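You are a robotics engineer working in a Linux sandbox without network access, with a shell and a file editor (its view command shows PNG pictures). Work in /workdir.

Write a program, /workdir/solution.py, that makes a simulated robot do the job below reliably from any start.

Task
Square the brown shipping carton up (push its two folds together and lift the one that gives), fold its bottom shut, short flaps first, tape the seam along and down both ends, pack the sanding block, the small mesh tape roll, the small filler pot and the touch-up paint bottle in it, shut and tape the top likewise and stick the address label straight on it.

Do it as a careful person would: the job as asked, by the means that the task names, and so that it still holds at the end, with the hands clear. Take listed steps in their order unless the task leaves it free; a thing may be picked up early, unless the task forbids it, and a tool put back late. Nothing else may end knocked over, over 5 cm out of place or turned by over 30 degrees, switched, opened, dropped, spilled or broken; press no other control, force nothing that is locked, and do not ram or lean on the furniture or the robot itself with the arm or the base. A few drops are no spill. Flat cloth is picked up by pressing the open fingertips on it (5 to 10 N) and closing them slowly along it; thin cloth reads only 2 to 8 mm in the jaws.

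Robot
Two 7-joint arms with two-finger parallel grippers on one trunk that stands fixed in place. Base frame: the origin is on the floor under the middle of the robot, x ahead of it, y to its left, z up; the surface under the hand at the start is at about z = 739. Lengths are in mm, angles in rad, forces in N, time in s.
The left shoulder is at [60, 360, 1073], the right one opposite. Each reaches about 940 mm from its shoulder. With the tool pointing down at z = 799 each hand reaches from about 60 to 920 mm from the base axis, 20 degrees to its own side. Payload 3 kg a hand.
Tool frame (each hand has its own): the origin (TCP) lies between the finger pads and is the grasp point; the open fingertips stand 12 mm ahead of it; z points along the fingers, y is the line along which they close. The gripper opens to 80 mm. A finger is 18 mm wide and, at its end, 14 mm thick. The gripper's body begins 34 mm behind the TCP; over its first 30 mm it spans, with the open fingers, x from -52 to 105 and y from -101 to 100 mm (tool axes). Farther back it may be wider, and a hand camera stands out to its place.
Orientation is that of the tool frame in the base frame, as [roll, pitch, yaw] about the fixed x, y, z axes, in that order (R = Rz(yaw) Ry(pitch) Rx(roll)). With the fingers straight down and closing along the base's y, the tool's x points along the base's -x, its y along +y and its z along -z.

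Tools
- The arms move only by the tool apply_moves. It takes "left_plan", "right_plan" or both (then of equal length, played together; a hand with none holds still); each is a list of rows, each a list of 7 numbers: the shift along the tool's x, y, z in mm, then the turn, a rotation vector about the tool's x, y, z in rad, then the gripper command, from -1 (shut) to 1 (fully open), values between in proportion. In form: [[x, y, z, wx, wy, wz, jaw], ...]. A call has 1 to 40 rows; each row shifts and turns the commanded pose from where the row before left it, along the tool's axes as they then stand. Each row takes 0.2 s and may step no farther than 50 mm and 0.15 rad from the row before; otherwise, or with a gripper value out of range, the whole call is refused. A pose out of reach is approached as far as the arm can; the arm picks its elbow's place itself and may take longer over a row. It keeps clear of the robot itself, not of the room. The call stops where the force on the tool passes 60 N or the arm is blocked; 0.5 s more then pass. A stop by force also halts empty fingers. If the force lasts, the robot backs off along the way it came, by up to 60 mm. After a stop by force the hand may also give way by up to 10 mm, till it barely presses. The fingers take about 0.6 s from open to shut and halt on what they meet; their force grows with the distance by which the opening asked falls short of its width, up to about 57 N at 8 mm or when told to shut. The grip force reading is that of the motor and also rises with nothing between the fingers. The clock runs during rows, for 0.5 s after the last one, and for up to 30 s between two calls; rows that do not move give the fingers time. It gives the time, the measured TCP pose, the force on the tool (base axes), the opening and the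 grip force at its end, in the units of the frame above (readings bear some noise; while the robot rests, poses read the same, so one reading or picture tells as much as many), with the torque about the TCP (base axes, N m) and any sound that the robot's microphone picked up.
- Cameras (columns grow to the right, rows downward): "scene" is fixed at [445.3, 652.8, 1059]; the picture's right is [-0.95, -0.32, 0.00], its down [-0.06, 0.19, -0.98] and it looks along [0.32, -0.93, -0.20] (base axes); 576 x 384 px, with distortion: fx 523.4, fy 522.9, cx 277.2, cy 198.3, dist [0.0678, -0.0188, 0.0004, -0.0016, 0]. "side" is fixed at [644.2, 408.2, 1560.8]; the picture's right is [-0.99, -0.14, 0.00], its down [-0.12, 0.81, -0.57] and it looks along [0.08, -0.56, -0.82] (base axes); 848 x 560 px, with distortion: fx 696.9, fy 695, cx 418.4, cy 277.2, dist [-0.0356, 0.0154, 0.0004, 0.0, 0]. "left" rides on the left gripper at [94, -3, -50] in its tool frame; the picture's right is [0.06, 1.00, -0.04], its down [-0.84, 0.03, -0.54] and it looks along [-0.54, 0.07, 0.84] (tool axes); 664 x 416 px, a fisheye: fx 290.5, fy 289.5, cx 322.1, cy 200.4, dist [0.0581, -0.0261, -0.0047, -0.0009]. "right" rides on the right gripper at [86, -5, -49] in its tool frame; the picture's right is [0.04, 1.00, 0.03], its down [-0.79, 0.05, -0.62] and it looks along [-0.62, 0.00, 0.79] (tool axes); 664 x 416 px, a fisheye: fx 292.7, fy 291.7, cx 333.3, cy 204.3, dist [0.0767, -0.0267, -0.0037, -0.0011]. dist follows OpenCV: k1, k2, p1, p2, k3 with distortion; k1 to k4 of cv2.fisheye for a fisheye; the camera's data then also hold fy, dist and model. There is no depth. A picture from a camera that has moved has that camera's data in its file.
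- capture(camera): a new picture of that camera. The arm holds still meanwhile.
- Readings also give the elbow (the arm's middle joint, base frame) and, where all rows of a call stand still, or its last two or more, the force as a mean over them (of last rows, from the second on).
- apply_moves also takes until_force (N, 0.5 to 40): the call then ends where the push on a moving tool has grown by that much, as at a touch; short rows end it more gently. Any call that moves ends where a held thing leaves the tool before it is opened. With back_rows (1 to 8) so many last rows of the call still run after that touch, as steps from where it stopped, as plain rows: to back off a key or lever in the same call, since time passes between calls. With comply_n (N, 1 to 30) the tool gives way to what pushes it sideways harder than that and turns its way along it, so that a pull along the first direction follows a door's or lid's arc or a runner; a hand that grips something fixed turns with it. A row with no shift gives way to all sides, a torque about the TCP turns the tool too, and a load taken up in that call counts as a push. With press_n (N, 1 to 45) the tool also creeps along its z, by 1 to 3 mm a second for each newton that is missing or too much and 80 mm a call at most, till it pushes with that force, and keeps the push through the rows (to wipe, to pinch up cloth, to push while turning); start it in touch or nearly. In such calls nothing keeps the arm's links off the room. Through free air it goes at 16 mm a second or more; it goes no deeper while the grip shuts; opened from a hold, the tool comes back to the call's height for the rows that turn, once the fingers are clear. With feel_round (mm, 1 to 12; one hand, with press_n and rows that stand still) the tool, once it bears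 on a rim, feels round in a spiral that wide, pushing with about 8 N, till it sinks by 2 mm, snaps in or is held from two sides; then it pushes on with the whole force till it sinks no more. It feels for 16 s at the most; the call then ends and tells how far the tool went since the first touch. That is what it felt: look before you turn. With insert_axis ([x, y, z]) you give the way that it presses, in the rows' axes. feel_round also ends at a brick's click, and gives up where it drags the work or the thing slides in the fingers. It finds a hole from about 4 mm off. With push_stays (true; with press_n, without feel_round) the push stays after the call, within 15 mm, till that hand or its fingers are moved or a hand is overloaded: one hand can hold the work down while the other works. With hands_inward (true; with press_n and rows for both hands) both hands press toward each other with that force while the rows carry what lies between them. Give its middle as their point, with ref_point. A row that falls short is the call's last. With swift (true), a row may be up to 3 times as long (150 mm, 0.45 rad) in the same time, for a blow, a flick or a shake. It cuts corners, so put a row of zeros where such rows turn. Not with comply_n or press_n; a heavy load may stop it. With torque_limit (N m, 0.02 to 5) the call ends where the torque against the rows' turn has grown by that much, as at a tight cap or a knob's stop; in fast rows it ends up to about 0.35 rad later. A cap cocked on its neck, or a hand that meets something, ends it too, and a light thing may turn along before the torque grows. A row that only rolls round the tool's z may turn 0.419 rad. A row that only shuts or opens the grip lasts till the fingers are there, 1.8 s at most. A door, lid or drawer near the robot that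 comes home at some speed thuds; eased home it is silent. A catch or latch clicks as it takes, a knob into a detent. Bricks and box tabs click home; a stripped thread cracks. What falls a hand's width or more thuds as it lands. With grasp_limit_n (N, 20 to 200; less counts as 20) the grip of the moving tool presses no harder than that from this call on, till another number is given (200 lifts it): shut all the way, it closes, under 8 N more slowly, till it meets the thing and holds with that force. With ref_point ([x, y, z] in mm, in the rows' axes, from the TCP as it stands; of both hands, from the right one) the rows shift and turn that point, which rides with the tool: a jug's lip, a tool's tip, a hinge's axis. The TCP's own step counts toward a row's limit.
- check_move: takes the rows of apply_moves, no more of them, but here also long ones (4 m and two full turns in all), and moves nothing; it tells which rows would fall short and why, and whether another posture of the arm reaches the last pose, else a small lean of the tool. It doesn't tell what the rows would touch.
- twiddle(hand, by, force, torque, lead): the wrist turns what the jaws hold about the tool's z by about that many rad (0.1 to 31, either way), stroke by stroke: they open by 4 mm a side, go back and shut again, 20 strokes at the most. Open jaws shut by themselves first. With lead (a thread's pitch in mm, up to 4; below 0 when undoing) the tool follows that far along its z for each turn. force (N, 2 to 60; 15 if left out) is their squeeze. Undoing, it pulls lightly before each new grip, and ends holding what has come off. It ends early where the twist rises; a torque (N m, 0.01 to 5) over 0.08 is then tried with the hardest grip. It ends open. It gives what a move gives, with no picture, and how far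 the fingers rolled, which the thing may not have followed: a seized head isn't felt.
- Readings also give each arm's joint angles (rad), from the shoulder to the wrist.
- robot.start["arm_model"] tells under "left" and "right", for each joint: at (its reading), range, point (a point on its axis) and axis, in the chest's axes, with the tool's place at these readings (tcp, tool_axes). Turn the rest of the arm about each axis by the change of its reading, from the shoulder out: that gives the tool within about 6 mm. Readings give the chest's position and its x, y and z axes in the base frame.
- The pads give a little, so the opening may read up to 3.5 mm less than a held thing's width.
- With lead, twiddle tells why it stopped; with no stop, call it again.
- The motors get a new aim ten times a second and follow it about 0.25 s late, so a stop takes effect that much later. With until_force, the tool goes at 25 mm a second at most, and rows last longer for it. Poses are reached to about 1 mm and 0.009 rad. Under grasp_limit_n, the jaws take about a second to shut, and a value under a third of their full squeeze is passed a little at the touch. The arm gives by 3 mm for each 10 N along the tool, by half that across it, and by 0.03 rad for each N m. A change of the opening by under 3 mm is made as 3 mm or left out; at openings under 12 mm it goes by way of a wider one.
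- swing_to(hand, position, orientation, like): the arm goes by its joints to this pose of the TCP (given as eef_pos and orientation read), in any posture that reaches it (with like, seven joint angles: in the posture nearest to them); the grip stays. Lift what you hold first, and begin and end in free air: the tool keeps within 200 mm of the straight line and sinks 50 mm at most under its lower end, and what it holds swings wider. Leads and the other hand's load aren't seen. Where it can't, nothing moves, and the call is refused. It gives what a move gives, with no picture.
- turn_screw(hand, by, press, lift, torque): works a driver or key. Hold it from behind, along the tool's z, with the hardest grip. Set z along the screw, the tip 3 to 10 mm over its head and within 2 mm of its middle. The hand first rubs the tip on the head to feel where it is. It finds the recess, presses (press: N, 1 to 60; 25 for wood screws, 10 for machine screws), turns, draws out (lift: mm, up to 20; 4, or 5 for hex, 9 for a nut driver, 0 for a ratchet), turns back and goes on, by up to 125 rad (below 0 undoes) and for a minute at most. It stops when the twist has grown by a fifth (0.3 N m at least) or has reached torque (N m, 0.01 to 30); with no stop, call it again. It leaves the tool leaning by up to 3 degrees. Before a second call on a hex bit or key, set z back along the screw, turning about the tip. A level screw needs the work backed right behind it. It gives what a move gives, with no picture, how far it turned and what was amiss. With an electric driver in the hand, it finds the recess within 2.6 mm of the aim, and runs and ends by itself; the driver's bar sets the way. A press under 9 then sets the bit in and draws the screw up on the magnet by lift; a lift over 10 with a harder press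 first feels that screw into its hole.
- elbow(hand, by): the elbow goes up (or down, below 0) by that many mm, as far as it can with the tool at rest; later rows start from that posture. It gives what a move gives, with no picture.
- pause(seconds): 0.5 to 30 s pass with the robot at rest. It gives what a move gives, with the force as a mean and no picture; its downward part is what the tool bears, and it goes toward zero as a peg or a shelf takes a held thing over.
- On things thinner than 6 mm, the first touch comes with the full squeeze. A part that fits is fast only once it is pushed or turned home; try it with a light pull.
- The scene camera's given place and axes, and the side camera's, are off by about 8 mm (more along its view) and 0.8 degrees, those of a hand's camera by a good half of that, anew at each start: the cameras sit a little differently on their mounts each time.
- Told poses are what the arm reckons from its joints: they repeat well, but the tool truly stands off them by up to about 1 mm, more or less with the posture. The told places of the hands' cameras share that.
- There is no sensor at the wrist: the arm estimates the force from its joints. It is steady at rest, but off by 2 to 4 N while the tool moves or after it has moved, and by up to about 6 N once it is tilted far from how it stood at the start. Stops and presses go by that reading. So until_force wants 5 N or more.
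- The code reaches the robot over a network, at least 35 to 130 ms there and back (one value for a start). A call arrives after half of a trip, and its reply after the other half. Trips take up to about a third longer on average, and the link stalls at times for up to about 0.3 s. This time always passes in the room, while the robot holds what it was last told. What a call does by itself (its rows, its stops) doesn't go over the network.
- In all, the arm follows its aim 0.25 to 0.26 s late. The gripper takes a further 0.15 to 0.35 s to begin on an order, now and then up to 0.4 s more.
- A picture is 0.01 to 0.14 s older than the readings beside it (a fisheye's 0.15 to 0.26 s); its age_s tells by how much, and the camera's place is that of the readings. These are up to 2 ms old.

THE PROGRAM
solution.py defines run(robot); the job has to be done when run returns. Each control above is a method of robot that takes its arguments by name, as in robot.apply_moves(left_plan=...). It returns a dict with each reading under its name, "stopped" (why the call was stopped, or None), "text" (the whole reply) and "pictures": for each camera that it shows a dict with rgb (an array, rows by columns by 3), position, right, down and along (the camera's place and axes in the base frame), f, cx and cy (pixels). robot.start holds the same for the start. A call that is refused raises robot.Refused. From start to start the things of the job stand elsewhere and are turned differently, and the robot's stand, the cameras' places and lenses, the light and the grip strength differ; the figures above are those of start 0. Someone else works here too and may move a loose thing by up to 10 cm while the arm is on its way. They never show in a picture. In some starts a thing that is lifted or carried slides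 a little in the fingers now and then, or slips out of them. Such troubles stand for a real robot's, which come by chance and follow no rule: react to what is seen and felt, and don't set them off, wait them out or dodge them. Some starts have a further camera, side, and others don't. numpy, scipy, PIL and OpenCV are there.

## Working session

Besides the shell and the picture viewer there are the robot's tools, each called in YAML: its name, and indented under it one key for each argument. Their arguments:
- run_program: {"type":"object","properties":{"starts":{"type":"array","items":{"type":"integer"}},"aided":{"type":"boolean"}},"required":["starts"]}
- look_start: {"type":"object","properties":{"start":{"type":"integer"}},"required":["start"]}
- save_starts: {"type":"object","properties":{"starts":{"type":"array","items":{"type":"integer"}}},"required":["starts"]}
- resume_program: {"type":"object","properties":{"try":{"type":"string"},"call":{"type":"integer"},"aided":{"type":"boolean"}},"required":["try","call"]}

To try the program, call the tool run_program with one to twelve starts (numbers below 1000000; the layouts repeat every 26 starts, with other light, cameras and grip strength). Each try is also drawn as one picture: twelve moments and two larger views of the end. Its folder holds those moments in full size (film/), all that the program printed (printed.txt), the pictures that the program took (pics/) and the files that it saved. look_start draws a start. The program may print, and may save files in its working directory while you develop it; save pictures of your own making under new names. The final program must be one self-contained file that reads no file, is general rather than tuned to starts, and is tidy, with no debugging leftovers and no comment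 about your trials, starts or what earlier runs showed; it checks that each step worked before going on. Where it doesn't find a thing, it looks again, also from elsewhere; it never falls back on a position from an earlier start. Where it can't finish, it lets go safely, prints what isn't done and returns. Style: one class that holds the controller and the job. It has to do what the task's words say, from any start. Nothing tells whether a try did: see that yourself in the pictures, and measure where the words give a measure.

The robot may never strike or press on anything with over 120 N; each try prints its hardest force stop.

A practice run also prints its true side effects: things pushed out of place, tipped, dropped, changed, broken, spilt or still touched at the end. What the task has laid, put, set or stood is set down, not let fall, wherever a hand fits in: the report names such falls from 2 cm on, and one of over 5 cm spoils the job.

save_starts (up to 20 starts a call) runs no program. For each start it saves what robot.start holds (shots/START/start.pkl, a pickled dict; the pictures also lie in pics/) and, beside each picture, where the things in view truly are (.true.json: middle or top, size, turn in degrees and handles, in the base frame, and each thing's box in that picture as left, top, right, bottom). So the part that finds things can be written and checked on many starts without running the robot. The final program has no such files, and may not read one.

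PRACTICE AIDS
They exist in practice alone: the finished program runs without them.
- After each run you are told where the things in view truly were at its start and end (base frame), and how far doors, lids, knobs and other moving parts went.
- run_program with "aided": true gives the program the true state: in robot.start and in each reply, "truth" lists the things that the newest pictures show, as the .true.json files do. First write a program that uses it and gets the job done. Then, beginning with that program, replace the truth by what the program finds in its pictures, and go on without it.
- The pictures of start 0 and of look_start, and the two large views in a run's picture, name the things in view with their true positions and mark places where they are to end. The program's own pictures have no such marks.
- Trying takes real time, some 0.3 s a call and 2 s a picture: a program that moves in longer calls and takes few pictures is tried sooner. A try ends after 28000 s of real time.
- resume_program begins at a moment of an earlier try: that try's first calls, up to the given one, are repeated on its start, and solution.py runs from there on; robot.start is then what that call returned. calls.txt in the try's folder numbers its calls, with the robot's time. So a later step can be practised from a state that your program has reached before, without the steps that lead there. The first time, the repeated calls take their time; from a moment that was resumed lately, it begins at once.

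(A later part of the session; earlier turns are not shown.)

View /tmp/m.png

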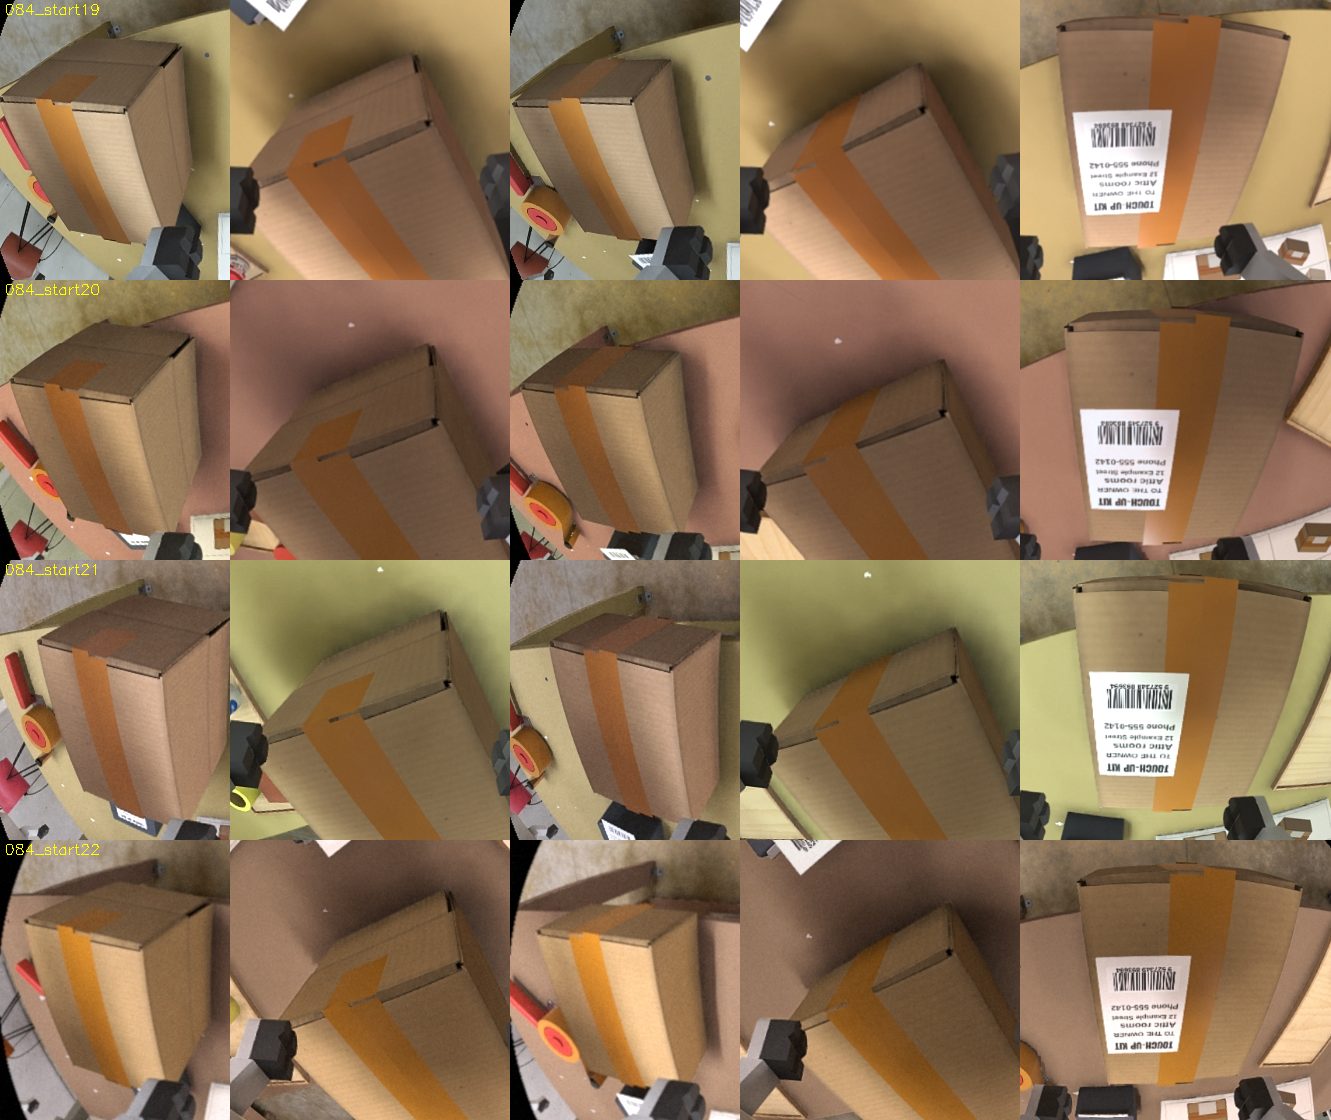

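run_program:
  starts: [23,24,25,91,94,1040]

```text
start 23: the program ran to its end; ended at 757 s after 598 calls; force stops 0; side effects: none; picture: runs/085_start23/film.png
truly, at the start (base frame, mm): brown shipping carton middle [713.0, 24.0, 742.0], turned -108.0 degrees; sanding block middle [626.0, 279.0, 760.0], turned -109.0 degrees; brown shipping carton inside top [671.0, 38.0, 828.0], turned -108.0 degrees; small mesh tape roll middle [682.0, 340.0, 769.0], turned 15.0 degrees; small filler pot middle [803.0, 323.0, 771.0], turned 19.0 degrees; touch-up paint bottle middle [750.0, 215.0, 775.0], turned 87.0 degrees; address label middle [890.0, -170.0, 815.0], turned -91.0 degrees; brown shipping carton back bottom flap middle [571.0, -108.0, 751.0], turned to 0.0 degrees (shut 90.0, open 0.0); brown shipping carton right bottom flap middle [563.0, -142.0, 745.0], turned to -0.0 degrees (shut 90.0, open 0.0); brown shipping carton back wall middle [660.0, -137.0, 751.0], turned to 178.0 degrees (shut 90.0, open 0.0); touch-up goods board middle [714.0, 300.0, 746.0], turned -114.0 degrees; brown shipping carton front bottom flap middle [624.0, 54.0, 742.0], turned to 0.0 degrees (shut 90.0, open 0.0); brown shipping carton back top flap middle [749.0, -167.0, 751.0], turned to 0.0 degrees (shut 90.0, open 0.0); brown shipping carton left bottom flap middle [639.0, 86.0, 749.0], turned to 0.0 degrees (shut 90.0, open 0.0); brown shipping carton left wall middle [725.0, 57.0, 749.0], turned to 2.0 degrees (shut 90.0, open 0.0)
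truly, at the end (base frame, mm): brown shipping carton middle [626.0, 72.0, 792.0], turned -8.0 degrees; sanding block middle [619.0, 22.0, 808.0], turned -6.0 degrees; brown shipping carton inside top [615.0, -14.0, 748.0], turned -8.0 degrees; small mesh tape roll middle [551.0, -38.0, 770.0], turned -16.0 degrees; small filler pot middle [617.0, 18.0, 769.0], turned 164.0 degrees; touch-up paint bottle middle [634.0, -51.0, 774.0], turned 51.0 degrees; address label middle [613.0, -57.0, 845.0], turned -98.0 degrees; brown shipping carton back top flap middle [615.0, -58.0, 843.0], turned to 90.2 degrees (shut 90.0, open 0.0); brown shipping carton left top flap middle [540.0, -2.0, 839.0], turned to 90.0 degrees (shut 90.0, open 0.0); brown shipping carton front top flap middle [620.0, 29.0, 843.0], turned to 90.2 degrees (shut 90.0, open 0.0); brown shipping carton back wall middle [610.0, -101.0, 792.0], turned to 92.3 degrees (shut 90.0, open 0.0); brown shipping carton left wall middle [497.0, 2.0, 792.0], turned to 87.7 degrees (shut 90.0, open 0.0); brown shipping carton left bottom flap middle [540.0, -2.0, 745.0], turned to 89.7 degrees (shut 90.0, open 0.0); brown shipping carton back bottom flap middle [615.0, -58.0, 742.0], turned to 90.0 degrees (shut 90.0, open 0.0); brown shipping carton right wall middle [739.0, -31.0, 792.0], turned to 87.7 degrees (shut 90.0, open 0.0); brown shipping carton front bottom flap middle [620.0, 29.0, 742.0], turned to 90.0 degrees (shut 90.0, open 0.0)
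truly, parts that move: brown shipping carton back bottom flap turns from 90 (shut) to 0 (open) degrees: 0 at the start, -0.2 to 90.3 on the way, 90 at the end; brown shipping carton right bottom flap turns from 90 (shut) to 0 (open) degrees: -0 at the start, -0 to 94.3 on the way, 89.7 at the end; brown shipping carton back wall turns from 90 (shut) to 0 (open) degrees: 178 at the start, 88 to 178 on the way, 92.3 at the end; brown shipping carton front bottom flap turns from 90 (shut) to 0 (open) degrees: 0 at the start, -5.2 to 90.3 on the way, 90 at the end; brown shipping carton back top flap turns from 90 (shut) to 0 (open) degrees: 0 at the start, 0 to 90.3 on the way, 90.2 at the end; brown shipping carton left bottom flap turns from 90 (shut) to 0 (open) degrees: 0 at the start, 0 to 95.4 on the way, 89.7 at the end; brown shipping carton left wall turns from 90 (shut) to 0 (open) degrees: 2 at the start, 2 to 92 on the way, 87.7 at the end; brown shipping carton right wall turns from 90 (shut) to 0 (open) degrees: 2 at the start, 2 to 92 on the way, 87.7 at the end
The label sits 0 mm from the middle of the flap, turned by 0.5 degrees.
The carton is packed, taped and labelled.

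start 24: the program ran to its end; ended at 783 s after 648 calls; force stops 0; side effects: none; picture: runs/085_start24/film.png
truly, at the start (base frame, mm): brown shipping carton middle [699.0, 90.0, 739.0], turned -80.0 degrees; sanding block middle [580.0, 487.0, 755.0], turned 1.0 degrees; brown shipping carton inside top [655.0, 82.0, 826.0], turned -80.0 degrees; small mesh tape roll middle [683.0, 489.0, 766.0], turned 54.0 degrees; small filler pot middle [616.0, 309.0, 770.0], turned 131.0 degrees; touch-up paint bottle middle [713.0, 340.0, 774.0], turned -151.0 degrees; address label middle [904.0, -85.0, 812.0], turned -82.0 degrees; brown shipping carton back bottom flap middle [636.0, -94.0, 749.0], turned to 0.0 degrees (shut 90.0, open 0.0); brown shipping carton right bottom flap middle [646.0, -128.0, 742.0], turned to -0.0 degrees (shut 90.0, open 0.0); touch-up goods board middle [647.0, 422.0, 743.0], turned -165.0 degrees; brown shipping carton front bottom flap middle [607.0, 73.0, 739.0], turned to 0.0 degrees (shut 90.0, open 0.0); brown shipping carton left bottom flap middle [605.0, 109.0, 746.0], turned to 0.0 degrees (shut 90.0, open 0.0); brown shipping carton back wall middle [729.0, -78.0, 749.0], turned to 178.0 degrees (shut 90.0, open 0.0); brown shipping carton right wall middle [735.0, -112.0, 742.0], turned to 2.0 degrees (shut 90.0, open 0.0); brown shipping carton left wall middle [693.0, 124.0, 746.0], turned to 2.0 degrees (shut 90.0, open 0.0); brown shipping carton back top flap middle [821.0, -61.0, 749.0], turned to 0.0 degrees (shut 90.0, open 0.0)
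truly, at the end (base frame, mm): brown shipping carton middle [645.0, 139.0, 789.0], turned -14.0 degrees; sanding block middle [632.0, 90.0, 811.0], turned 166.0 degrees; brown shipping carton inside top [624.0, 55.0, 745.0], turned -14.0 degrees; small mesh tape roll middle [566.0, 37.0, 767.0], turned 9.0 degrees; small filler pot middle [634.0, 89.0, 768.0], turned -95.0 degrees; touch-up paint bottle middle [643.0, 18.0, 774.0], turned 130.0 degrees; address label middle [620.0, 9.0, 842.0], turned -103.0 degrees; brown shipping carton back top flap middle [620.0, 11.0, 840.0], turned to 90.2 degrees (shut 90.0, open 0.0); brown shipping carton left top flap middle [551.0, 74.0, 836.0], turned to 89.9 degrees (shut 90.0, open 0.0); brown shipping carton front top flap middle [635.0, 97.0, 840.0], turned to 90.2 degrees (shut 90.0, open 0.0); brown shipping carton right top flap middle [704.0, 34.0, 836.0], turned to 90.0 degrees (shut 90.0, open 0.0); brown shipping carton back wall middle [610.0, -31.0, 790.0], turned to 92.3 degrees (shut 90.0, open 0.0); brown shipping carton left wall middle [509.0, 83.0, 790.0], turned to 87.7 degrees (shut 90.0, open 0.0); brown shipping carton left bottom flap middle [551.0, 74.0, 743.0], turned to 89.7 degrees (shut 90.0, open 0.0); brown shipping carton back bottom flap middle [620.0, 11.0, 739.0], turned to 90.0 degrees (shut 90.0, open 0.0); brown shipping carton right wall middle [746.0, 25.0, 790.0], turned to 87.7 degrees (shut 90.0, open 0.0)
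truly, parts that move: brown shipping carton back bottom flap turns from 90 (shut) to 0 (open) degrees: 0 at the start, 0 to 90.3 on the way, 90 at the end; brown shipping carton right bottom flap turns from 90 (shut) to 0 (open) degrees: -0 at the start, -0 to 92.1 on the way, 89.7 at the end; brown shipping carton front bottom flap turns from 90 (shut) to 0 (open) degrees: 0 at the start, -3.7 to 90.3 on the way, 90 at the end; brown shipping carton left bottom flap turns from 90 (shut) to 0 (open) degrees: 0 at the start, 0 to 95.3 on the way, 89.7 at the end; brown shipping carton back wall turns from 90 (shut) to 0 (open) degrees: 178 at the start, 90 to 178 on the way, 92.3 at the end; brown shipping carton right wall turns from 90 (shut) to 0 (open) degrees: 2 at the start, 2 to 89.6 on the way, 87.7 at the end; brown shipping carton left wall turns from 90 (shut) to 0 (open) degrees: 2 at the start, 2 to 90 on the way, 87.7 at the end; brown shipping carton back top flap turns from 90 (shut) to 0 (open) degrees: 0 at the start, 0 to 90.3 on the way, 90.2 at the end
Trying again: stopped in row 5 (left hand): the held thing left the tool; the commanded pose is now the measured one.
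Trying again: stopped in row 4 (left hand): the held thing left the tool; the commanded pose is now the measured one.
Trying again: the block is not where it was.
The label sits 1 mm from the middle of the flap, turned by 0.1 degrees.
The carton is packed, taped and labelled.

start 25: the program ran to its end; ended at 712 s after 594 calls; force stops 0; side effects: none; picture: runs/085_start25/film.png
truly, at the start (base frame, mm): brown shipping carton middle [639.0, -236.0, 744.0], turned -119.0 degrees; sanding block middle [759.0, 57.0, 762.0], turned 67.0 degrees; brown shipping carton inside top [600.0, -215.0, 831.0], turned -119.0 degrees; small mesh tape roll middle [607.0, 6.0, 773.0], turned 163.0 degrees; small filler pot middle [737.0, -12.0, 776.0], turned 110.0 degrees; touch-up paint bottle middle [627.0, 79.0, 780.0], turned -148.0 degrees; address label middle [810.0, -479.0, 817.0], turned -102.0 degrees; brown shipping carton back bottom flap middle [475.0, -340.0, 754.0], turned to 0.0 degrees (shut 90.0, open 0.0); brown shipping carton right bottom flap middle [462.0, -373.0, 747.0], turned to -0.0 degrees (shut 90.0, open 0.0); brown shipping carton back wall middle [557.0, -385.0, 754.0], turned to 178.0 degrees (shut 90.0, open 0.0); brown shipping carton right wall middle [541.0, -416.0, 747.0], turned to 2.0 degrees (shut 90.0, open 0.0); brown shipping carton front bottom flap middle [557.0, -191.0, 744.0], turned to 0.0 degrees (shut 90.0, open 0.0); brown shipping carton left bottom flap middle [577.0, -162.0, 751.0], turned to 0.0 degrees (shut 90.0, open 0.0); brown shipping carton back top flap middle [640.0, -430.0, 754.0], turned to 0.0 degrees (shut 90.0, open 0.0); brown shipping carton left wall middle [656.0, -205.0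, 751.0], turned to 2.0 degrees (shut 90.0, open 0.0); brown shipping carton right top flap middle [620.0, -459.0, 747.0], turned to -0.0 degrees (shut 90.0, open 0.0)
truly, at the end (base frame, mm): brown shipping carton middle [626.0, -129.0, 795.0], turned -10.0 degrees; sanding block middle [616.0, -179.0, 815.0], turned 167.0 degrees; brown shipping carton inside top [610.0, -215.0, 750.0], turned -10.0 degrees; small mesh tape roll middle [564.0, -238.0, 774.0], turned 124.0 degrees; small filler pot middle [615.0, -181.0, 774.0], turned -91.0 degrees; touch-up paint bottle middle [633.0, -253.0, 780.0], turned 175.0 degrees; address label middle [607.0, -258.0, 847.0], turned -100.0 degrees; brown shipping carton back top flap middle [609.0, -259.0, 845.0], turned to 90.2 degrees (shut 90.0, open 0.0); brown shipping carton left top flap middle [536.0, -200.0, 841.0], turned to 90.0 degrees (shut 90.0, open 0.0); brown shipping carton front top flap middle [618.0, -172.0, 845.0], turned to 90.2 degrees (shut 90.0, open 0.0); brown shipping carton back wall middle [602.0, -301.0, 795.0], turned to 92.3 degrees (shut 90.0, open 0.0); brown shipping carton left wall middle [494.0, -194.0, 795.0], turned to 87.7 degrees (shut 90.0, open 0.0); brown shipping carton left bottom flap middle [536.0, -200.0, 748.0], turned to 89.7 degrees (shut 90.0, open 0.0); brown shipping carton back bottom flap middle [609.0, -259.0, 744.0], turned to 90.0 degrees (shut 90.0, open 0.0); brown shipping carton front bottom flap middle [618.0, -172.0, 744.0], turned to 90.0 degrees (shut 90.0, open 0.0); brown shipping carton right wall middle [734.0, -237.0, 795.0], turned to 87.7 degrees (shut 90.0, open 0.0)
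truly, parts that move: brown shipping carton back bottom flap turns from 90 (shut) to 0 (open) degrees: 0 at the start, 0 to 90.3 on the way, 90 at the end; brown shipping carton right bottom flap turns from 90 (shut) to 0 (open) degrees: -0 at the start, -0 to 93.2 on the way, 89.7 at the end; brown shipping carton back wall turns from 90 (shut) to 0 (open) degrees: 178 at the start, 89.8 to 178 on the way, 92.3 at the end; brown shipping carton right wall turns from 90 (shut) to 0 (open) degrees: 2 at the start, 2 to 90.2 on the way, 87.7 at the end; brown shipping carton front bottom flap turns from 90 (shut) to 0 (open) degrees: 0 at the start, -4.7 to 90.3 on the way, 90 at the end; brown shipping carton left bottom flap turns from 90 (shut) to 0 (open) degrees: 0 at the start, 0 to 95.4 on the way, 89.7 at the end; brown shipping carton back top flap turns from 90 (shut) to 0 (open) degrees: 0 at the start, 0 to 90.3 on the way, 90.2 at the end; brown shipping carton left wall turns from 90 (shut) to 0 (open) degrees: 2 at the start, 2 to 90.2 on the way, 87.7 at the end
The label sits 1 mm from the middle of the flap, turned by 0.2 degrees.
The carton is packed, taped and labelled.

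start 91: the program ran to its end; ended at 818 s after 622 calls; force stops 0; side effects: none; picture: runs/085_start91/film.png
truly, at the start (base frame, mm): brown shipping carton middle [703.0, -83.0, 740.0], turned -79.0 degrees; sanding block middle [781.0, 278.0, 758.0], turned 83.0 degrees; brown shipping carton inside top [659.0, -91.0, 827.0], turned -79.0 degrees; small mesh tape roll middle [796.0, 168.0, 767.0], turned -168.0 degrees; small filler pot middle [611.0, 196.0, 769.0], turned -165.0 degrees; touch-up paint bottle middle [645.0, 255.0, 774.0], turned 85.0 degrees; address label middle [934.0, -241.0, 814.0], turned -89.0 degrees; touch-up goods board middle [717.0, 222.0, 744.0], turned 90.0 degrees; brown shipping carton back bottom flap middle [643.0, -268.0, 750.0], turned to 0.0 degrees (shut 90.0, open 0.0); brown shipping carton right bottom flap middle [654.0, -301.0, 743.0], turned to -0.0 degrees (shut 90.0, open 0.0); brown shipping carton back wall middle [736.0, -250.0, 750.0], turned to 178.0 degrees (shut 90.0, open 0.0); brown shipping carton right wall middle [742.0, -284.0, 743.0], turned to 2.0 degrees (shut 90.0, open 0.0); brown shipping carton front bottom flap middle [611.0, -101.0, 740.0], turned to 0.0 degrees (shut 90.0, open 0.0); brown shipping carton left bottom flap middle [608.0, -66.0, 747.0], turned to 0.0 degrees (shut 90.0, open 0.0); red tape gun middle [767.0, -425.0, 767.0], turned -16.0 degrees; brown shipping carton back top flap middle [828.0, -232.0, 750.0], turned to 0.0 degrees (shut 90.0, open 0.0)
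truly, at the end (base frame, mm): brown shipping carton middle [656.0, 2.0, 791.0], turned -12.0 degrees; sanding block middle [644.0, -50.0, 810.0], turned 170.0 degrees; brown shipping carton inside top [638.0, -83.0, 746.0], turned -12.0 degrees; small mesh tape roll middle [575.0, -104.0, 768.0], turned 154.0 degrees; small filler pot middle [646.0, -49.0, 767.0], turned -26.0 degrees; touch-up paint bottle middle [659.0, -121.0, 774.0], turned 66.0 degrees; address label middle [633.0, -126.0, 843.0], turned -102.0 degrees; brown shipping carton back top flap middle [635.0, -127.0, 841.0], turned to 90.2 degrees (shut 90.0, open 0.0); brown shipping carton left top flap middle [564.0, -66.0, 838.0], turned to 90.0 degrees (shut 90.0, open 0.0); brown shipping carton front top flap middle [647.0, -41.0, 841.0], turned to 90.2 degrees (shut 90.0, open 0.0); brown shipping carton back wall middle [626.0, -170.0, 791.0], turned to 92.3 degrees (shut 90.0, open 0.0); brown shipping carton left wall middle [522.0, -59.0, 791.0], turned to 87.7 degrees (shut 90.0, open 0.0); brown shipping carton left bottom flap middle [564.0, -66.0, 744.0], turned to 89.7 degrees (shut 90.0, open 0.0); brown shipping carton back bottom flap middle [635.0, -127.0, 740.0], turned to 90.0 degrees (shut 90.0, open 0.0); brown shipping carton front bottom flap middle [647.0, -41.0, 740.0], turned to 90.0 degrees (shut 90.0, open 0.0); brown shipping carton right wall middle [760.0, -109.0, 791.0], turned to 87.7 degrees (shut 90.0, open 0.0)
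truly, parts that move: brown shipping carton back bottom flap turns from 90 (shut) to 0 (open) degrees: 0 at the start, 0 to 90.3 on the way, 90 at the end; brown shipping carton right bottom flap turns from 90 (shut) to 0 (open) degrees: -0 at the start, -0 to 92.9 on the way, 89.7 at the end; brown shipping carton back wall turns from 90 (shut) to 0 (open) degrees: 178 at the start, 88.8 to 178 on the way, 92.3 at the end; brown shipping carton right wall turns from 90 (shut) to 0 (open) degrees: 2 at the start, 2 to 91.2 on the way, 87.7 at the end; brown shipping carton front bottom flap turns from 90 (shut) to 0 (open) degrees: 0 at the start, -4.1 to 90.3 on the way, 90 at the end; brown shipping carton left bottom flap turns from 90 (shut) to 0 (open) degrees: 0 at the start, 0 to 95 on the way, 89.7 at the end; brown shipping carton back top flap turns from 90 (shut) to 0 (open) degrees: 0 at the start, 0 to 90.3 on the way, 90.2 at the end; brown shipping carton left wall turns from 90 (shut) to 0 (open) degrees: 2 at the start, 2 to 91.2 on the way, 87.7 at the end
Trying again: the block is not where it was.
The label sits 0 mm from the middle of the flap, turned by 0.7 degrees.
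The carton is packed, taped and labelled.

start 94: the program ran to its end; ended at 682 s after 568 calls; force stops 0; side effects: none; picture: runs/085_start94/film.png
truly, at the start (base frame, mm): brown shipping carton middle [743.0, 10.0, 742.0], turned -110.0 degrees; sanding block middle [780.0, 343.0, 758.0], turned -92.0 degrees; brown shipping carton inside top [701.0, 25.0, 828.0], turned -110.0 degrees; small mesh tape roll middle [607.0, 277.0, 770.0], turned 98.0 degrees; small filler pot middle [737.0, 245.0, 770.0], turned 93.0 degrees; touch-up paint bottle middle [637.0, 363.0, 777.0], turned -168.0 degrees; address label middle [893.0, -174.0, 815.0], turned -81.0 degrees; brown shipping carton back bottom flap middle [597.0, -119.0, 751.0], turned to 0.0 degrees (shut 90.0, open 0.0); brown shipping carton right bottom flap middle [589.0, -153.0, 745.0], turned to -0.0 degrees (shut 90.0, open 0.0); brown shipping carton back wall middle [686.0, -150.0, 751.0], turned to 178.0 degrees (shut 90.0, open 0.0); brown shipping carton right wall middle [674.0, -183.0, 745.0], turned to 2.0 degrees (shut 90.0, open 0.0); brown shipping carton front bottom flap middle [655.0, 41.0, 742.0], turned to 0.0 degrees (shut 90.0, open 0.0); brown shipping carton left bottom flap middle [670.0, 73.0, 749.0], turned to 0.0 degrees (shut 90.0, open 0.0); touch-up goods board middle [703.0, 314.0, 745.0], turned 82.0 degrees; brown shipping carton back top flap middle [774.0, -182.0, 751.0], turned to 0.0 degrees (shut 90.0, open 0.0); brown shipping carton left wall middle [755.0, 43.0, 749.0], turned to 2.0 degrees (shut 90.0, open 0.0)
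truly, at the end (base frame, mm): brown shipping carton middle [642.0, 45.0, 792.0], turned -12.0 degrees; sanding block middle [631.0, -7.0, 805.0], turned -12.0 degrees; brown shipping carton inside top [624.0, -39.0, 748.0], turned -12.0 degrees; small mesh tape roll middle [566.0, -64.0, 771.0], turned 60.0 degrees; small filler pot middle [632.0, -7.0, 768.0], turned -128.0 degrees; touch-up paint bottle middle [647.0, -79.0, 777.0], turned 153.0 degrees; address label middle [619.0, -82.0, 845.0], turned -102.0 degrees; brown shipping carton back top flap middle [621.0, -83.0, 843.0], turned to 90.2 degrees (shut 90.0, open 0.0); brown shipping carton left top flap middle [551.0, -22.0, 839.0], turned to 90.0 degrees (shut 90.0, open 0.0); brown shipping carton front top flap middle [633.0, 3.0, 843.0], turned to 90.2 degrees (shut 90.0, open 0.0); brown shipping carton right top flap middle [704.0, -58.0, 839.0], turned to 90.0 degrees (shut 90.0, open 0.0); brown shipping carton back wall middle [612.0, -126.0, 792.0], turned to 92.2 degrees (shut 90.0, open 0.0); brown shipping carton left wall middle [508.0, -15.0, 792.0], turned to 87.8 degrees (shut 90.0, open 0.0); brown shipping carton left bottom flap middle [551.0, -22.0, 745.0], turned to 89.7 degrees (shut 90.0, open 0.0); brown shipping carton back bottom flap middle [621.0, -83.0, 742.0], turned to 90.0 degrees (shut 90.0, open 0.0); brown shipping carton front bottom flap middle [633.0, 3.0, 742.0], turned to 90.0 degrees (shut 90.0, open 0.0)
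truly, parts that move: brown shipping carton back bottom flap turns from 90 (shut) to 0 (open) degrees: 0 at the start, -0.1 to 90.3 on the way, 90 at the end; brown shipping carton right bottom flap turns from 90 (shut) to 0 (open) degrees: -0 at the start, -0 to 93.2 on the way, 89.7 at the end; brown shipping carton back wall turns from 90 (shut) to 0 (open) degrees: 178 at the start, 88.5 to 178 on the way, 92.2 at the end; brown shipping carton right wall turns from 90 (shut) to 0 (open) degrees: 2 at the start, 2 to 91.5 on the way, 87.8 at the end; brown shipping carton front bottom flap turns from 90 (shut) to 0 (open) degrees: 0 at the start, -4.3 to 90.3 on the way, 90 at the end; brown shipping carton left bottom flap turns from 90 (shut) to 0 (open) degrees: 0 at the start, 0 to 96 on the way, 89.7 at the end; brown shipping carton back top flap turns from 90 (shut) to 0 (open) degrees: 0 at the start, 0 to 90.3 on the way, 90.2 at the end; brown shipping carton left wall turns from 90 (shut) to 0 (open) degrees: 2 at the start, 2 to 91.5 on the way, 87.8 at the end
The label sits 2 mm from the middle of the flap, turned by 0.2 degrees.
The carton is packed, taped and labelled.

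start 1040: the program ran to its end; ended at 782 s after 627 calls; force stops 0; side effects: none; picture: runs/085_start1040/film.png
truly, at the start (base frame, mm): brown shipping carton middle [686.0, -156.0, 740.0], turned -117.0 degrees; sanding block middle [682.0, 44.0, 757.0], turned -106.0 degrees; brown shipping carton inside top [647.0, -136.0, 827.0], turned -117.0 degrees; small mesh tape roll middle [833.0, 99.0, 770.0], turned -2.0 degrees; small filler pot middle [702.0, 126.0, 771.0], turned -148.0 degrees; touch-up paint bottle middle [829.0, 26.0, 777.0], turned 100.0 degrees; address label middle [844.0, -407.0, 814.0], turned -101.0 degrees; brown shipping carton back bottom flap middle [526.0, -265.0, 750.0], turned to 0.0 degrees (shut 90.0, open 0.0); brown shipping carton right bottom flap middle [513.0, -298.0, 743.0], turned to -0.0 degrees (shut 90.0, open 0.0); brown shipping carton back wall middle [609.0, -308.0, 750.0], turned to 178.0 degrees (shut 90.0, open 0.0); brown shipping carton front bottom flap middle [603.0, -114.0, 740.0], turned to 0.0 degrees (shut 90.0, open 0.0); brown shipping carton left bottom flap middle [622.0, -84.0, 747.0], turned to 0.0 degrees (shut 90.0, open 0.0); touch-up goods board middle [749.0, 85.0, 745.0], turned -101.0 degrees; brown shipping carton back top flap middle [693.0, -350.0, 750.0], turned to 0.0 degrees (shut 90.0, open 0.0); brown shipping carton left wall middle [702.0, -125.0, 747.0], turned to 2.0 degrees (shut 90.0, open 0.0); brown shipping carton front top flap middle [770.0, -199.0, 740.0], turned to 0.0 degrees (shut 90.0, open 0.0)
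truly, at the end (base frame, mm): brown shipping carton middle [634.0, -65.0, 791.0], turned -12.0 degrees; sanding block middle [624.0, -115.0, 813.0], turned -12.0 degrees; brown shipping carton inside top [617.0, -150.0, 746.0], turned -12.0 degrees; small mesh tape roll middle [556.0, -169.0, 771.0], turned -55.0 degrees; small filler pot middle [624.0, -117.0, 769.0], turned -8.0 degrees; touch-up paint bottle middle [639.0, -177.0, 776.0], turned 55.0 degrees; address label middle [614.0, -193.0, 843.0], turned -101.0 degrees; brown shipping carton back top flap middle [614.0, -194.0, 841.0], turned to 90.2 degrees (shut 90.0, open 0.0); brown shipping carton left top flap middle [543.0, -133.0, 838.0], turned to 89.9 degrees (shut 90.0, open 0.0); brown shipping carton front top flap middle [626.0, -107.0, 841.0], turned to 90.2 degrees (shut 90.0, open 0.0); brown shipping carton back wall middle [606.0, -236.0, 791.0], turned to 92.3 degrees (shut 90.0, open 0.0); brown shipping carton left wall middle [501.0, -126.0, 791.0], turned to 87.7 degrees (shut 90.0, open 0.0); brown shipping carton left bottom flap middle [543.0, -133.0, 744.0], turned to 89.7 degrees (shut 90.0, open 0.0); brown shipping carton back bottom flap middle [614.0, -194.0, 740.0], turned to 90.0 degrees (shut 90.0, open 0.0); brown shipping carton front bottom flap middle [626.0, -107.0, 740.0], turned to 90.0 degrees (shut 90.0, open 0.0); touch-up goods board middle [749.0, 85.0, 745.0], turned -101.0 degrees
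truly, parts that move: brown shipping carton back bottom flap turns from 90 (shut) to 0 (open) degrees: 0 at the start, -0.1 to 90.3 on the way, 90 at the end; brown shipping carton right bottom flap turns from 90 (shut) to 0 (open) degrees: -0 at the start, -0 to 92.9 on the way, 89.7 at the end; brown shipping carton back wall turns from 90 (shut) to 0 (open) degrees: 178 at the start, 89.5 to 178 on the way, 92.3 at the end; brown shipping carton front bottom flap turns from 90 (shut) to 0 (open) degrees: 0 at the start, -4 to 90.3 on the way, 90 at the end; brown shipping carton left bottom flap turns from 90 (shut) to 0 (open) degrees: 0 at the start, 0 to 98.5 on the way, 89.7 at the end; brown shipping carton back top flap turns from 90 (shut) to 0 (open) degrees: 0 at the start, -0.3 to 90.3 on the way, 90.2 at the end; brown shipping carton left wall turns from 90 (shut) to 0 (open) degrees: 2 at the start, 2 to 90.5 on the way, 87.7 at the end; brown shipping carton front top flap turns from 90 (shut) to 0 (open) degrees: 0 at the start, -0.4 to 90.3 on the way, 90.2 at the end
Trying again: the roll is not where it was.
The label sits 1 mm from the middle of the flap, turned by 0.3 degrees.
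The carton is packed, taped and labelled.
```

```bash
cd /workdir && python3 dev/verify.py '085*'; python3 -c "
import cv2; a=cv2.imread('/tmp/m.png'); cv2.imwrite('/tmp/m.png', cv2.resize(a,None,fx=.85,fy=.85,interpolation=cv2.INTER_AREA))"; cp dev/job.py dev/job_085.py
```

```text
085_start1040 ['296_left.png', '611_left.png']
085_start23 ['269_left.png', '565_left.png']
085_start24 ['236_left.png', '617_left.png']
085_start25 ['235_left.png', '579_left.png']
085_start91 ['272_left.png', '588_left.png']
085_start94 ['236_left.png', '533_left.png']
```

View /tmp/m.png

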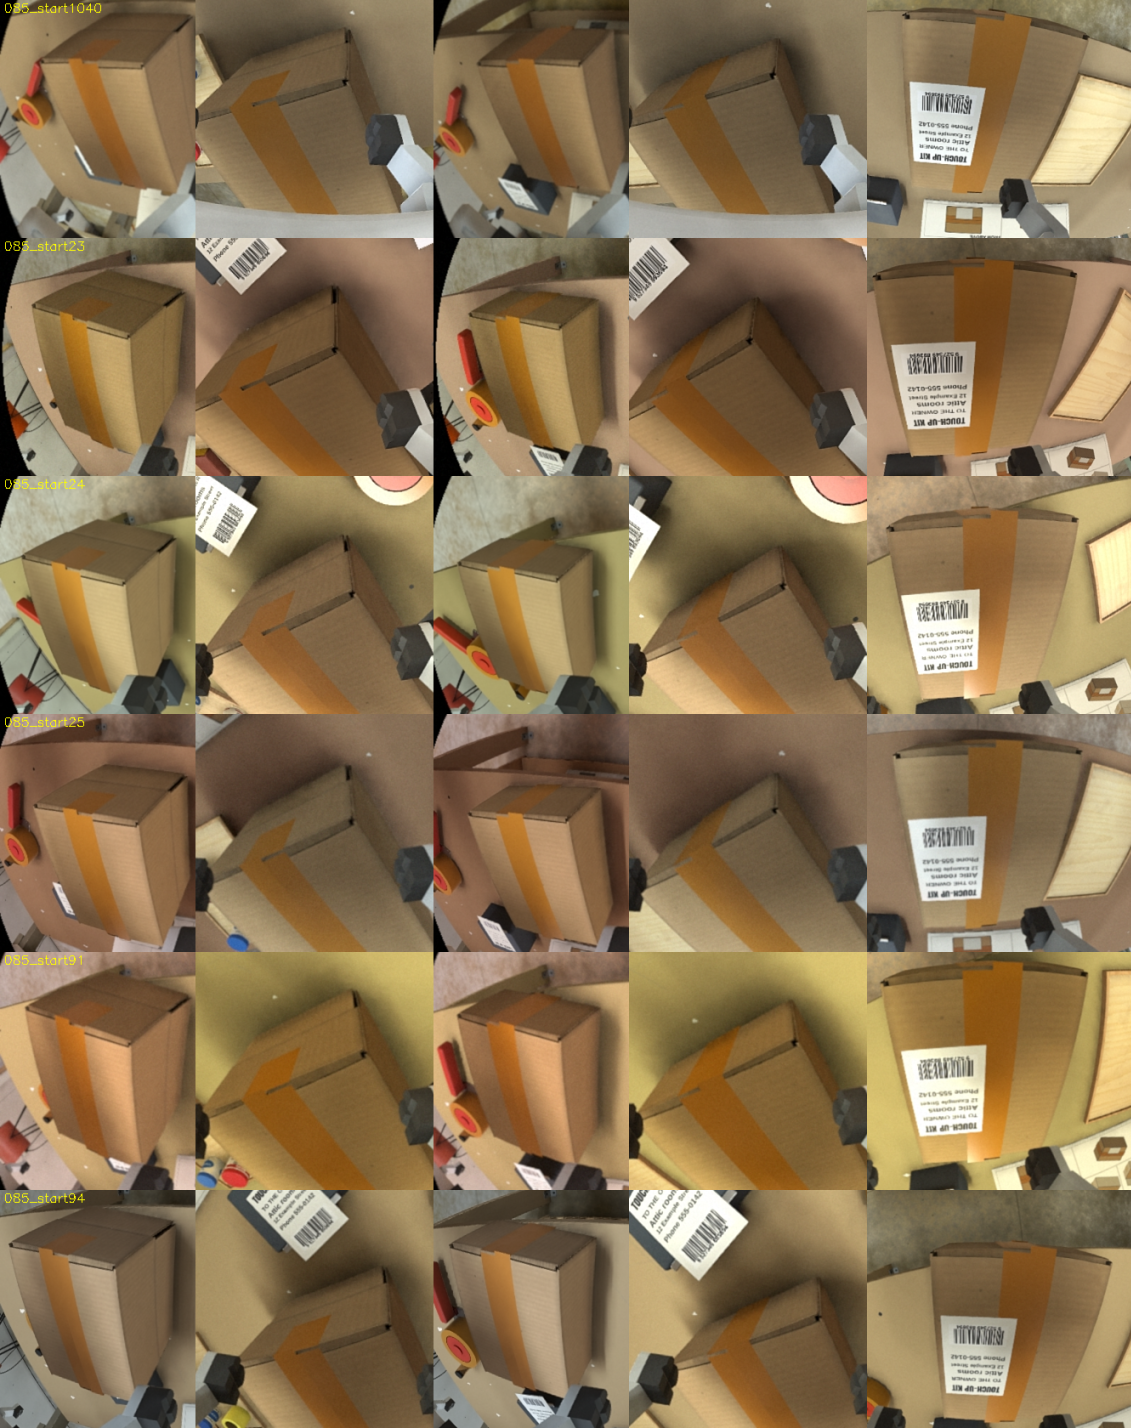

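run_program:
  starts: [5201,7802,10403,13004,15605,18206,20807,23408,26009,28610,31211,33812]

```text
start 5201: the program ran to its end; ended at 693 s after 546 calls; force stops 0; side effects: none; picture: runs/086_start5201/film.png
truly, at the start (base frame, mm): brown shipping carton middle [629.0, -192.0, 736.0], turned -102.0 degrees; sanding block middle [679.0, 27.0, 753.0], turned 90.0 degrees; brown shipping carton inside top [586.0, -183.0, 822.0], turned -102.0 degrees; small mesh tape roll middle [676.0, 120.0, 764.0], turned 81.0 degrees; small filler pot middle [846.0, 81.0, 768.0], turned 75.0 degrees; touch-up paint bottle middle [813.0, 13.0, 774.0], turned -70.0 degrees; address label middle [820.0, -469.0, 809.0], turned -102.0 degrees; brown shipping carton back wall middle [594.0, -359.0, 745.0], turned to 178.0 degrees (shut 90.0, open 0.0); brown shipping carton back bottom flap middle [503.0, -339.0, 745.0], turned to 0.0 degrees (shut 90.0, open 0.0); brown shipping carton back top flap middle [686.0, -378.0, 745.0], turned to 0.0 degrees (shut 90.0, open 0.0); brown shipping carton left wall middle [637.0, -158.0, 743.0], turned to 2.0 degrees (shut 90.0, open 0.0); brown shipping carton front bottom flap middle [538.0, -173.0, 736.0], turned to 0.0 degrees (shut 90.0, open 0.0); brown shipping carton front top flap middle [721.0, -212.0, 736.0], turned to 0.0 degrees (shut 90.0, open 0.0); brown shipping carton left bottom flap middle [549.0, -139.0, 743.0], turned to 0.0 degrees (shut 90.0, open 0.0); touch-up goods board middle [759.0, 66.0, 740.0], turned -95.0 degrees; brown shipping carton left top flap middle [725.0, -176.0, 743.0], turned to 0.0 degrees (shut 90.0, open 0.0)
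truly, at the end (base frame, mm): brown shipping carton middle [618.0, -88.0, 786.0], turned -12.0 degrees; sanding block middle [609.0, -139.0, 809.0], turned 169.0 degrees; brown shipping carton inside top [600.0, -173.0, 742.0], turned -12.0 degrees; small mesh tape roll middle [545.0, -196.0, 765.0], turned 40.0 degrees; small filler pot middle [607.0, -144.0, 765.0], turned -156.0 degrees; touch-up paint bottle middle [620.0, -211.0, 773.0], turned -107.0 degrees; address label middle [597.0, -216.0, 839.0], turned -102.0 degrees; brown shipping carton back top flap middle [598.0, -217.0, 837.0], turned to 90.2 degrees (shut 90.0, open 0.0); brown shipping carton left top flap middle [527.0, -157.0, 833.0], turned to 90.0 degrees (shut 90.0, open 0.0); brown shipping carton front top flap middle [609.0, -131.0, 837.0], turned to 90.2 degrees (shut 90.0, open 0.0); brown shipping carton back wall middle [589.0, -260.0, 786.0], turned to 92.3 degrees (shut 90.0, open 0.0); brown shipping carton left wall middle [484.0, -150.0, 786.0], turned to 87.7 degrees (shut 90.0, open 0.0); brown shipping carton left bottom flap middle [527.0, -157.0, 739.0], turned to 89.7 degrees (shut 90.0, open 0.0); brown shipping carton back bottom flap middle [598.0, -217.0, 736.0], turned to 90.0 degrees (shut 90.0, open 0.0); brown shipping carton front bottom flap middle [609.0, -131.0, 736.0], turned to 90.0 degrees (shut 90.0, open 0.0); touch-up goods board middle [759.0, 66.0, 740.0], turned -95.0 degrees
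truly, parts that move: brown shipping carton back wall turns from 90 (shut) to 0 (open) degrees: 178 at the start, 88.3 to 178 on the way, 92.3 at the end; brown shipping carton back bottom flap turns from 90 (shut) to 0 (open) degrees: 0 at the start, -0.1 to 90.3 on the way, 90 at the end; brown shipping carton back top flap turns from 90 (shut) to 0 (open) degrees: 0 at the start, 0 to 90.3 on the way, 90.2 at the end; brown shipping carton left wall turns from 90 (shut) to 0 (open) degrees: 2 at the start, 2 to 91.7 on the way, 87.7 at the end; brown shipping carton front bottom flap turns from 90 (shut) to 0 (open) degrees: 0 at the start, -3.9 to 90.3 on the way, 90 at the end; brown shipping carton front top flap turns from 90 (shut) to 0 (open) degrees: 0 at the start, -1.1 to 90.3 on the way, 90.2 at the end; brown shipping carton left bottom flap turns from 90 (shut) to 0 (open) degrees: 0 at the start, 0 to 96.6 on the way, 89.7 at the end; brown shipping carton left top flap turns from 90 (shut) to 0 (open) degrees: 0 at the start, 0 to 91 on the way, 90 at the end
The label sits 1 mm from the middle of the flap, turned by 0.4 degrees.
The carton is packed, taped and labelled.

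start 7802: the program ran to its end; ended at 654 s after 551 calls; force stops 0; side effects: none; picture: runs/086_start7802/film.png
truly, at the start (base frame, mm): brown shipping carton middle [666.0, -182.0, 732.0], turned -79.0 degrees; sanding block middle [699.0, 124.0, 749.0], turned -88.0 degrees; brown shipping carton inside top [622.0, -190.0, 819.0], turned -79.0 degrees; small mesh tape roll middle [834.0, 180.0, 761.0], turned -145.0 degrees; small filler pot middle [705.0, 226.0, 762.0], turned -14.0 degrees; touch-up paint bottle middle [836.0, 87.0, 768.0], turned 152.0 degrees; address label middle [892.0, -353.0, 806.0], turned -107.0 degrees; brown shipping carton front bottom flap middle [574.0, -199.0, 732.0], turned to 0.0 degrees (shut 90.0, open 0.0); brown shipping carton left bottom flap middle [571.0, -164.0, 739.0], turned to 0.0 degrees (shut 90.0, open 0.0); brown shipping carton back bottom flap middle [605.0, -366.0, 742.0], turned to 0.0 degrees (shut 90.0, open 0.0); brown shipping carton left wall middle [659.0, -147.0, 739.0], turned to 2.0 degrees (shut 90.0, open 0.0); brown shipping carton right bottom flap middle [616.0, -400.0, 735.0], turned to -0.0 degrees (shut 90.0, open 0.0); brown shipping carton back wall middle [698.0, -349.0, 742.0], turned to 178.0 degrees (shut 90.0, open 0.0); touch-up goods board middle [754.0, 159.0, 736.0], turned -100.0 degrees; brown shipping carton right wall middle [704.0, -383.0, 735.0], turned to 2.0 degrees (shut 90.0, open 0.0); brown shipping carton left top flap middle [747.0, -130.0, 739.0], turned to 0.0 degrees (shut 90.0, open 0.0)
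truly, at the end (base frame, mm): brown shipping carton middle [661.0, -35.0, 783.0], turned -11.0 degrees; sanding block middle [650.0, -85.0, 803.0], turned -11.0 degrees; brown shipping carton inside top [644.0, -120.0, 738.0], turned -11.0 degrees; small mesh tape roll middle [582.0, -141.0, 762.0], turned 172.0 degrees; small filler pot middle [651.0, -88.0, 760.0], turned 125.0 degrees; touch-up paint bottle middle [664.0, -155.0, 768.0], turned 104.0 degrees; address label middle [639.0, -162.0, 835.0], turned -103.0 degrees; brown shipping carton back top flap middle [640.0, -164.0, 833.0], turned to 90.2 degrees (shut 90.0, open 0.0); brown shipping carton left top flap middle [569.0, -104.0, 830.0], turned to 90.0 degrees (shut 90.0, open 0.0); brown shipping carton front top flap middle [653.0, -77.0, 833.0], turned to 90.2 degrees (shut 90.0, open 0.0); brown shipping carton right top flap middle [723.0, -137.0, 830.0], turned to 90.0 degrees (shut 90.0, open 0.0); brown shipping carton back wall middle [632.0, -206.0, 783.0], turned to 91.6 degrees (shut 90.0, open 0.0); brown shipping carton left wall middle [527.0, -97.0, 783.0], turned to 88.4 degrees (shut 90.0, open 0.0); brown shipping carton left bottom flap middle [569.0, -104.0, 736.0], turned to 89.7 degrees (shut 90.0, open 0.0); brown shipping carton back bottom flap middle [640.0, -164.0, 732.0], turned to 90.0 degrees (shut 90.0, open 0.0); brown shipping carton right wall middle [766.0, -144.0, 783.0], turned to 88.4 degrees (shut 90.0, open 0.0)
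truly, parts that move: brown shipping carton front bottom flap turns from 90 (shut) to 0 (open) degrees: 0 at the start, -3.9 to 90.4 on the way, 90 at the end; brown shipping carton left bottom flap turns from 90 (shut) to 0 (open) degrees: 0 at the start, 0 to 97.5 on the way, 89.7 at the end; brown shipping carton back bottom flap turns from 90 (shut) to 0 (open) degrees: 0 at the start, -0.1 to 90.3 on the way, 90 at the end; brown shipping carton left wall turns from 90 (shut) to 0 (open) degrees: 2 at the start, 2 to 91.1 on the way, 88.4 at the end; brown shipping carton right bottom flap turns from 90 (shut) to 0 (open) degrees: -0 at the start, -0 to 93.1 on the way, 89.7 at the end; brown shipping carton back wall turns from 90 (shut) to 0 (open) degrees: 178 at the start, 88.9 to 178 on the way, 91.6 at the end; brown shipping carton right wall turns from 90 (shut) to 0 (open) degrees: 2 at the start, 2 to 91.1 on the way, 88.4 at the end; brown shipping carton left top flap turns from 90 (shut) to 0 (open) degrees: 0 at the start, 0 to 90.1 on the way, 90 at the end
The label sits 2 mm from the middle of the flap, turned by 1.5 degrees.
The carton is packed, taped and labelled.

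start 10403: the program ran to its end; ended at 703 s after 563 calls; force stops 0; side effects: none; picture: runs/086_start10403/film.png
truly, at the start (base frame, mm): brown shipping carton middle [718.0, 0.0, 747.0], turned -106.0 degrees; sanding block middle [834.0, 336.0, 764.0], turned 117.0 degrees; brown shipping carton inside top [675.0, 13.0, 834.0], turned -106.0 degrees; small mesh tape roll middle [851.0, 247.0, 773.0], turned 169.0 degrees; small filler pot middle [743.0, 225.0, 779.0], turned -99.0 degrees; touch-up paint bottle middle [708.0, 293.0, 782.0], turned 180.0 degrees; address label middle [894.0, -264.0, 821.0], turned -109.0 degrees; brown shipping carton back wall middle [671.0, -163.0, 757.0], turned to 178.0 degrees (shut 90.0, open 0.0); brown shipping carton back bottom flap middle [581.0, -137.0, 757.0], turned to 0.0 degrees (shut 90.0, open 0.0); brown shipping carton right bottom flap middle [575.0, -172.0, 750.0], turned to -0.0 degrees (shut 90.0, open 0.0); brown shipping carton back top flap middle [761.0, -189.0, 757.0], turned to 0.0 degrees (shut 90.0, open 0.0); brown shipping carton front bottom flap middle [628.0, 26.0, 747.0], turned to 0.0 degrees (shut 90.0, open 0.0); touch-up goods board middle [794.0, 286.0, 751.0], turned 109.0 degrees; brown shipping carton left bottom flap middle [641.0, 59.0, 754.0], turned to 0.0 degrees (shut 90.0, open 0.0); brown shipping carton left wall middle [728.0, 34.0, 754.0], turned to 2.0 degrees (shut 90.0, open 0.0); brown shipping carton front top flap middle [808.0, -26.0, 747.0], turned to 0.0 degrees (shut 90.0, open 0.0)
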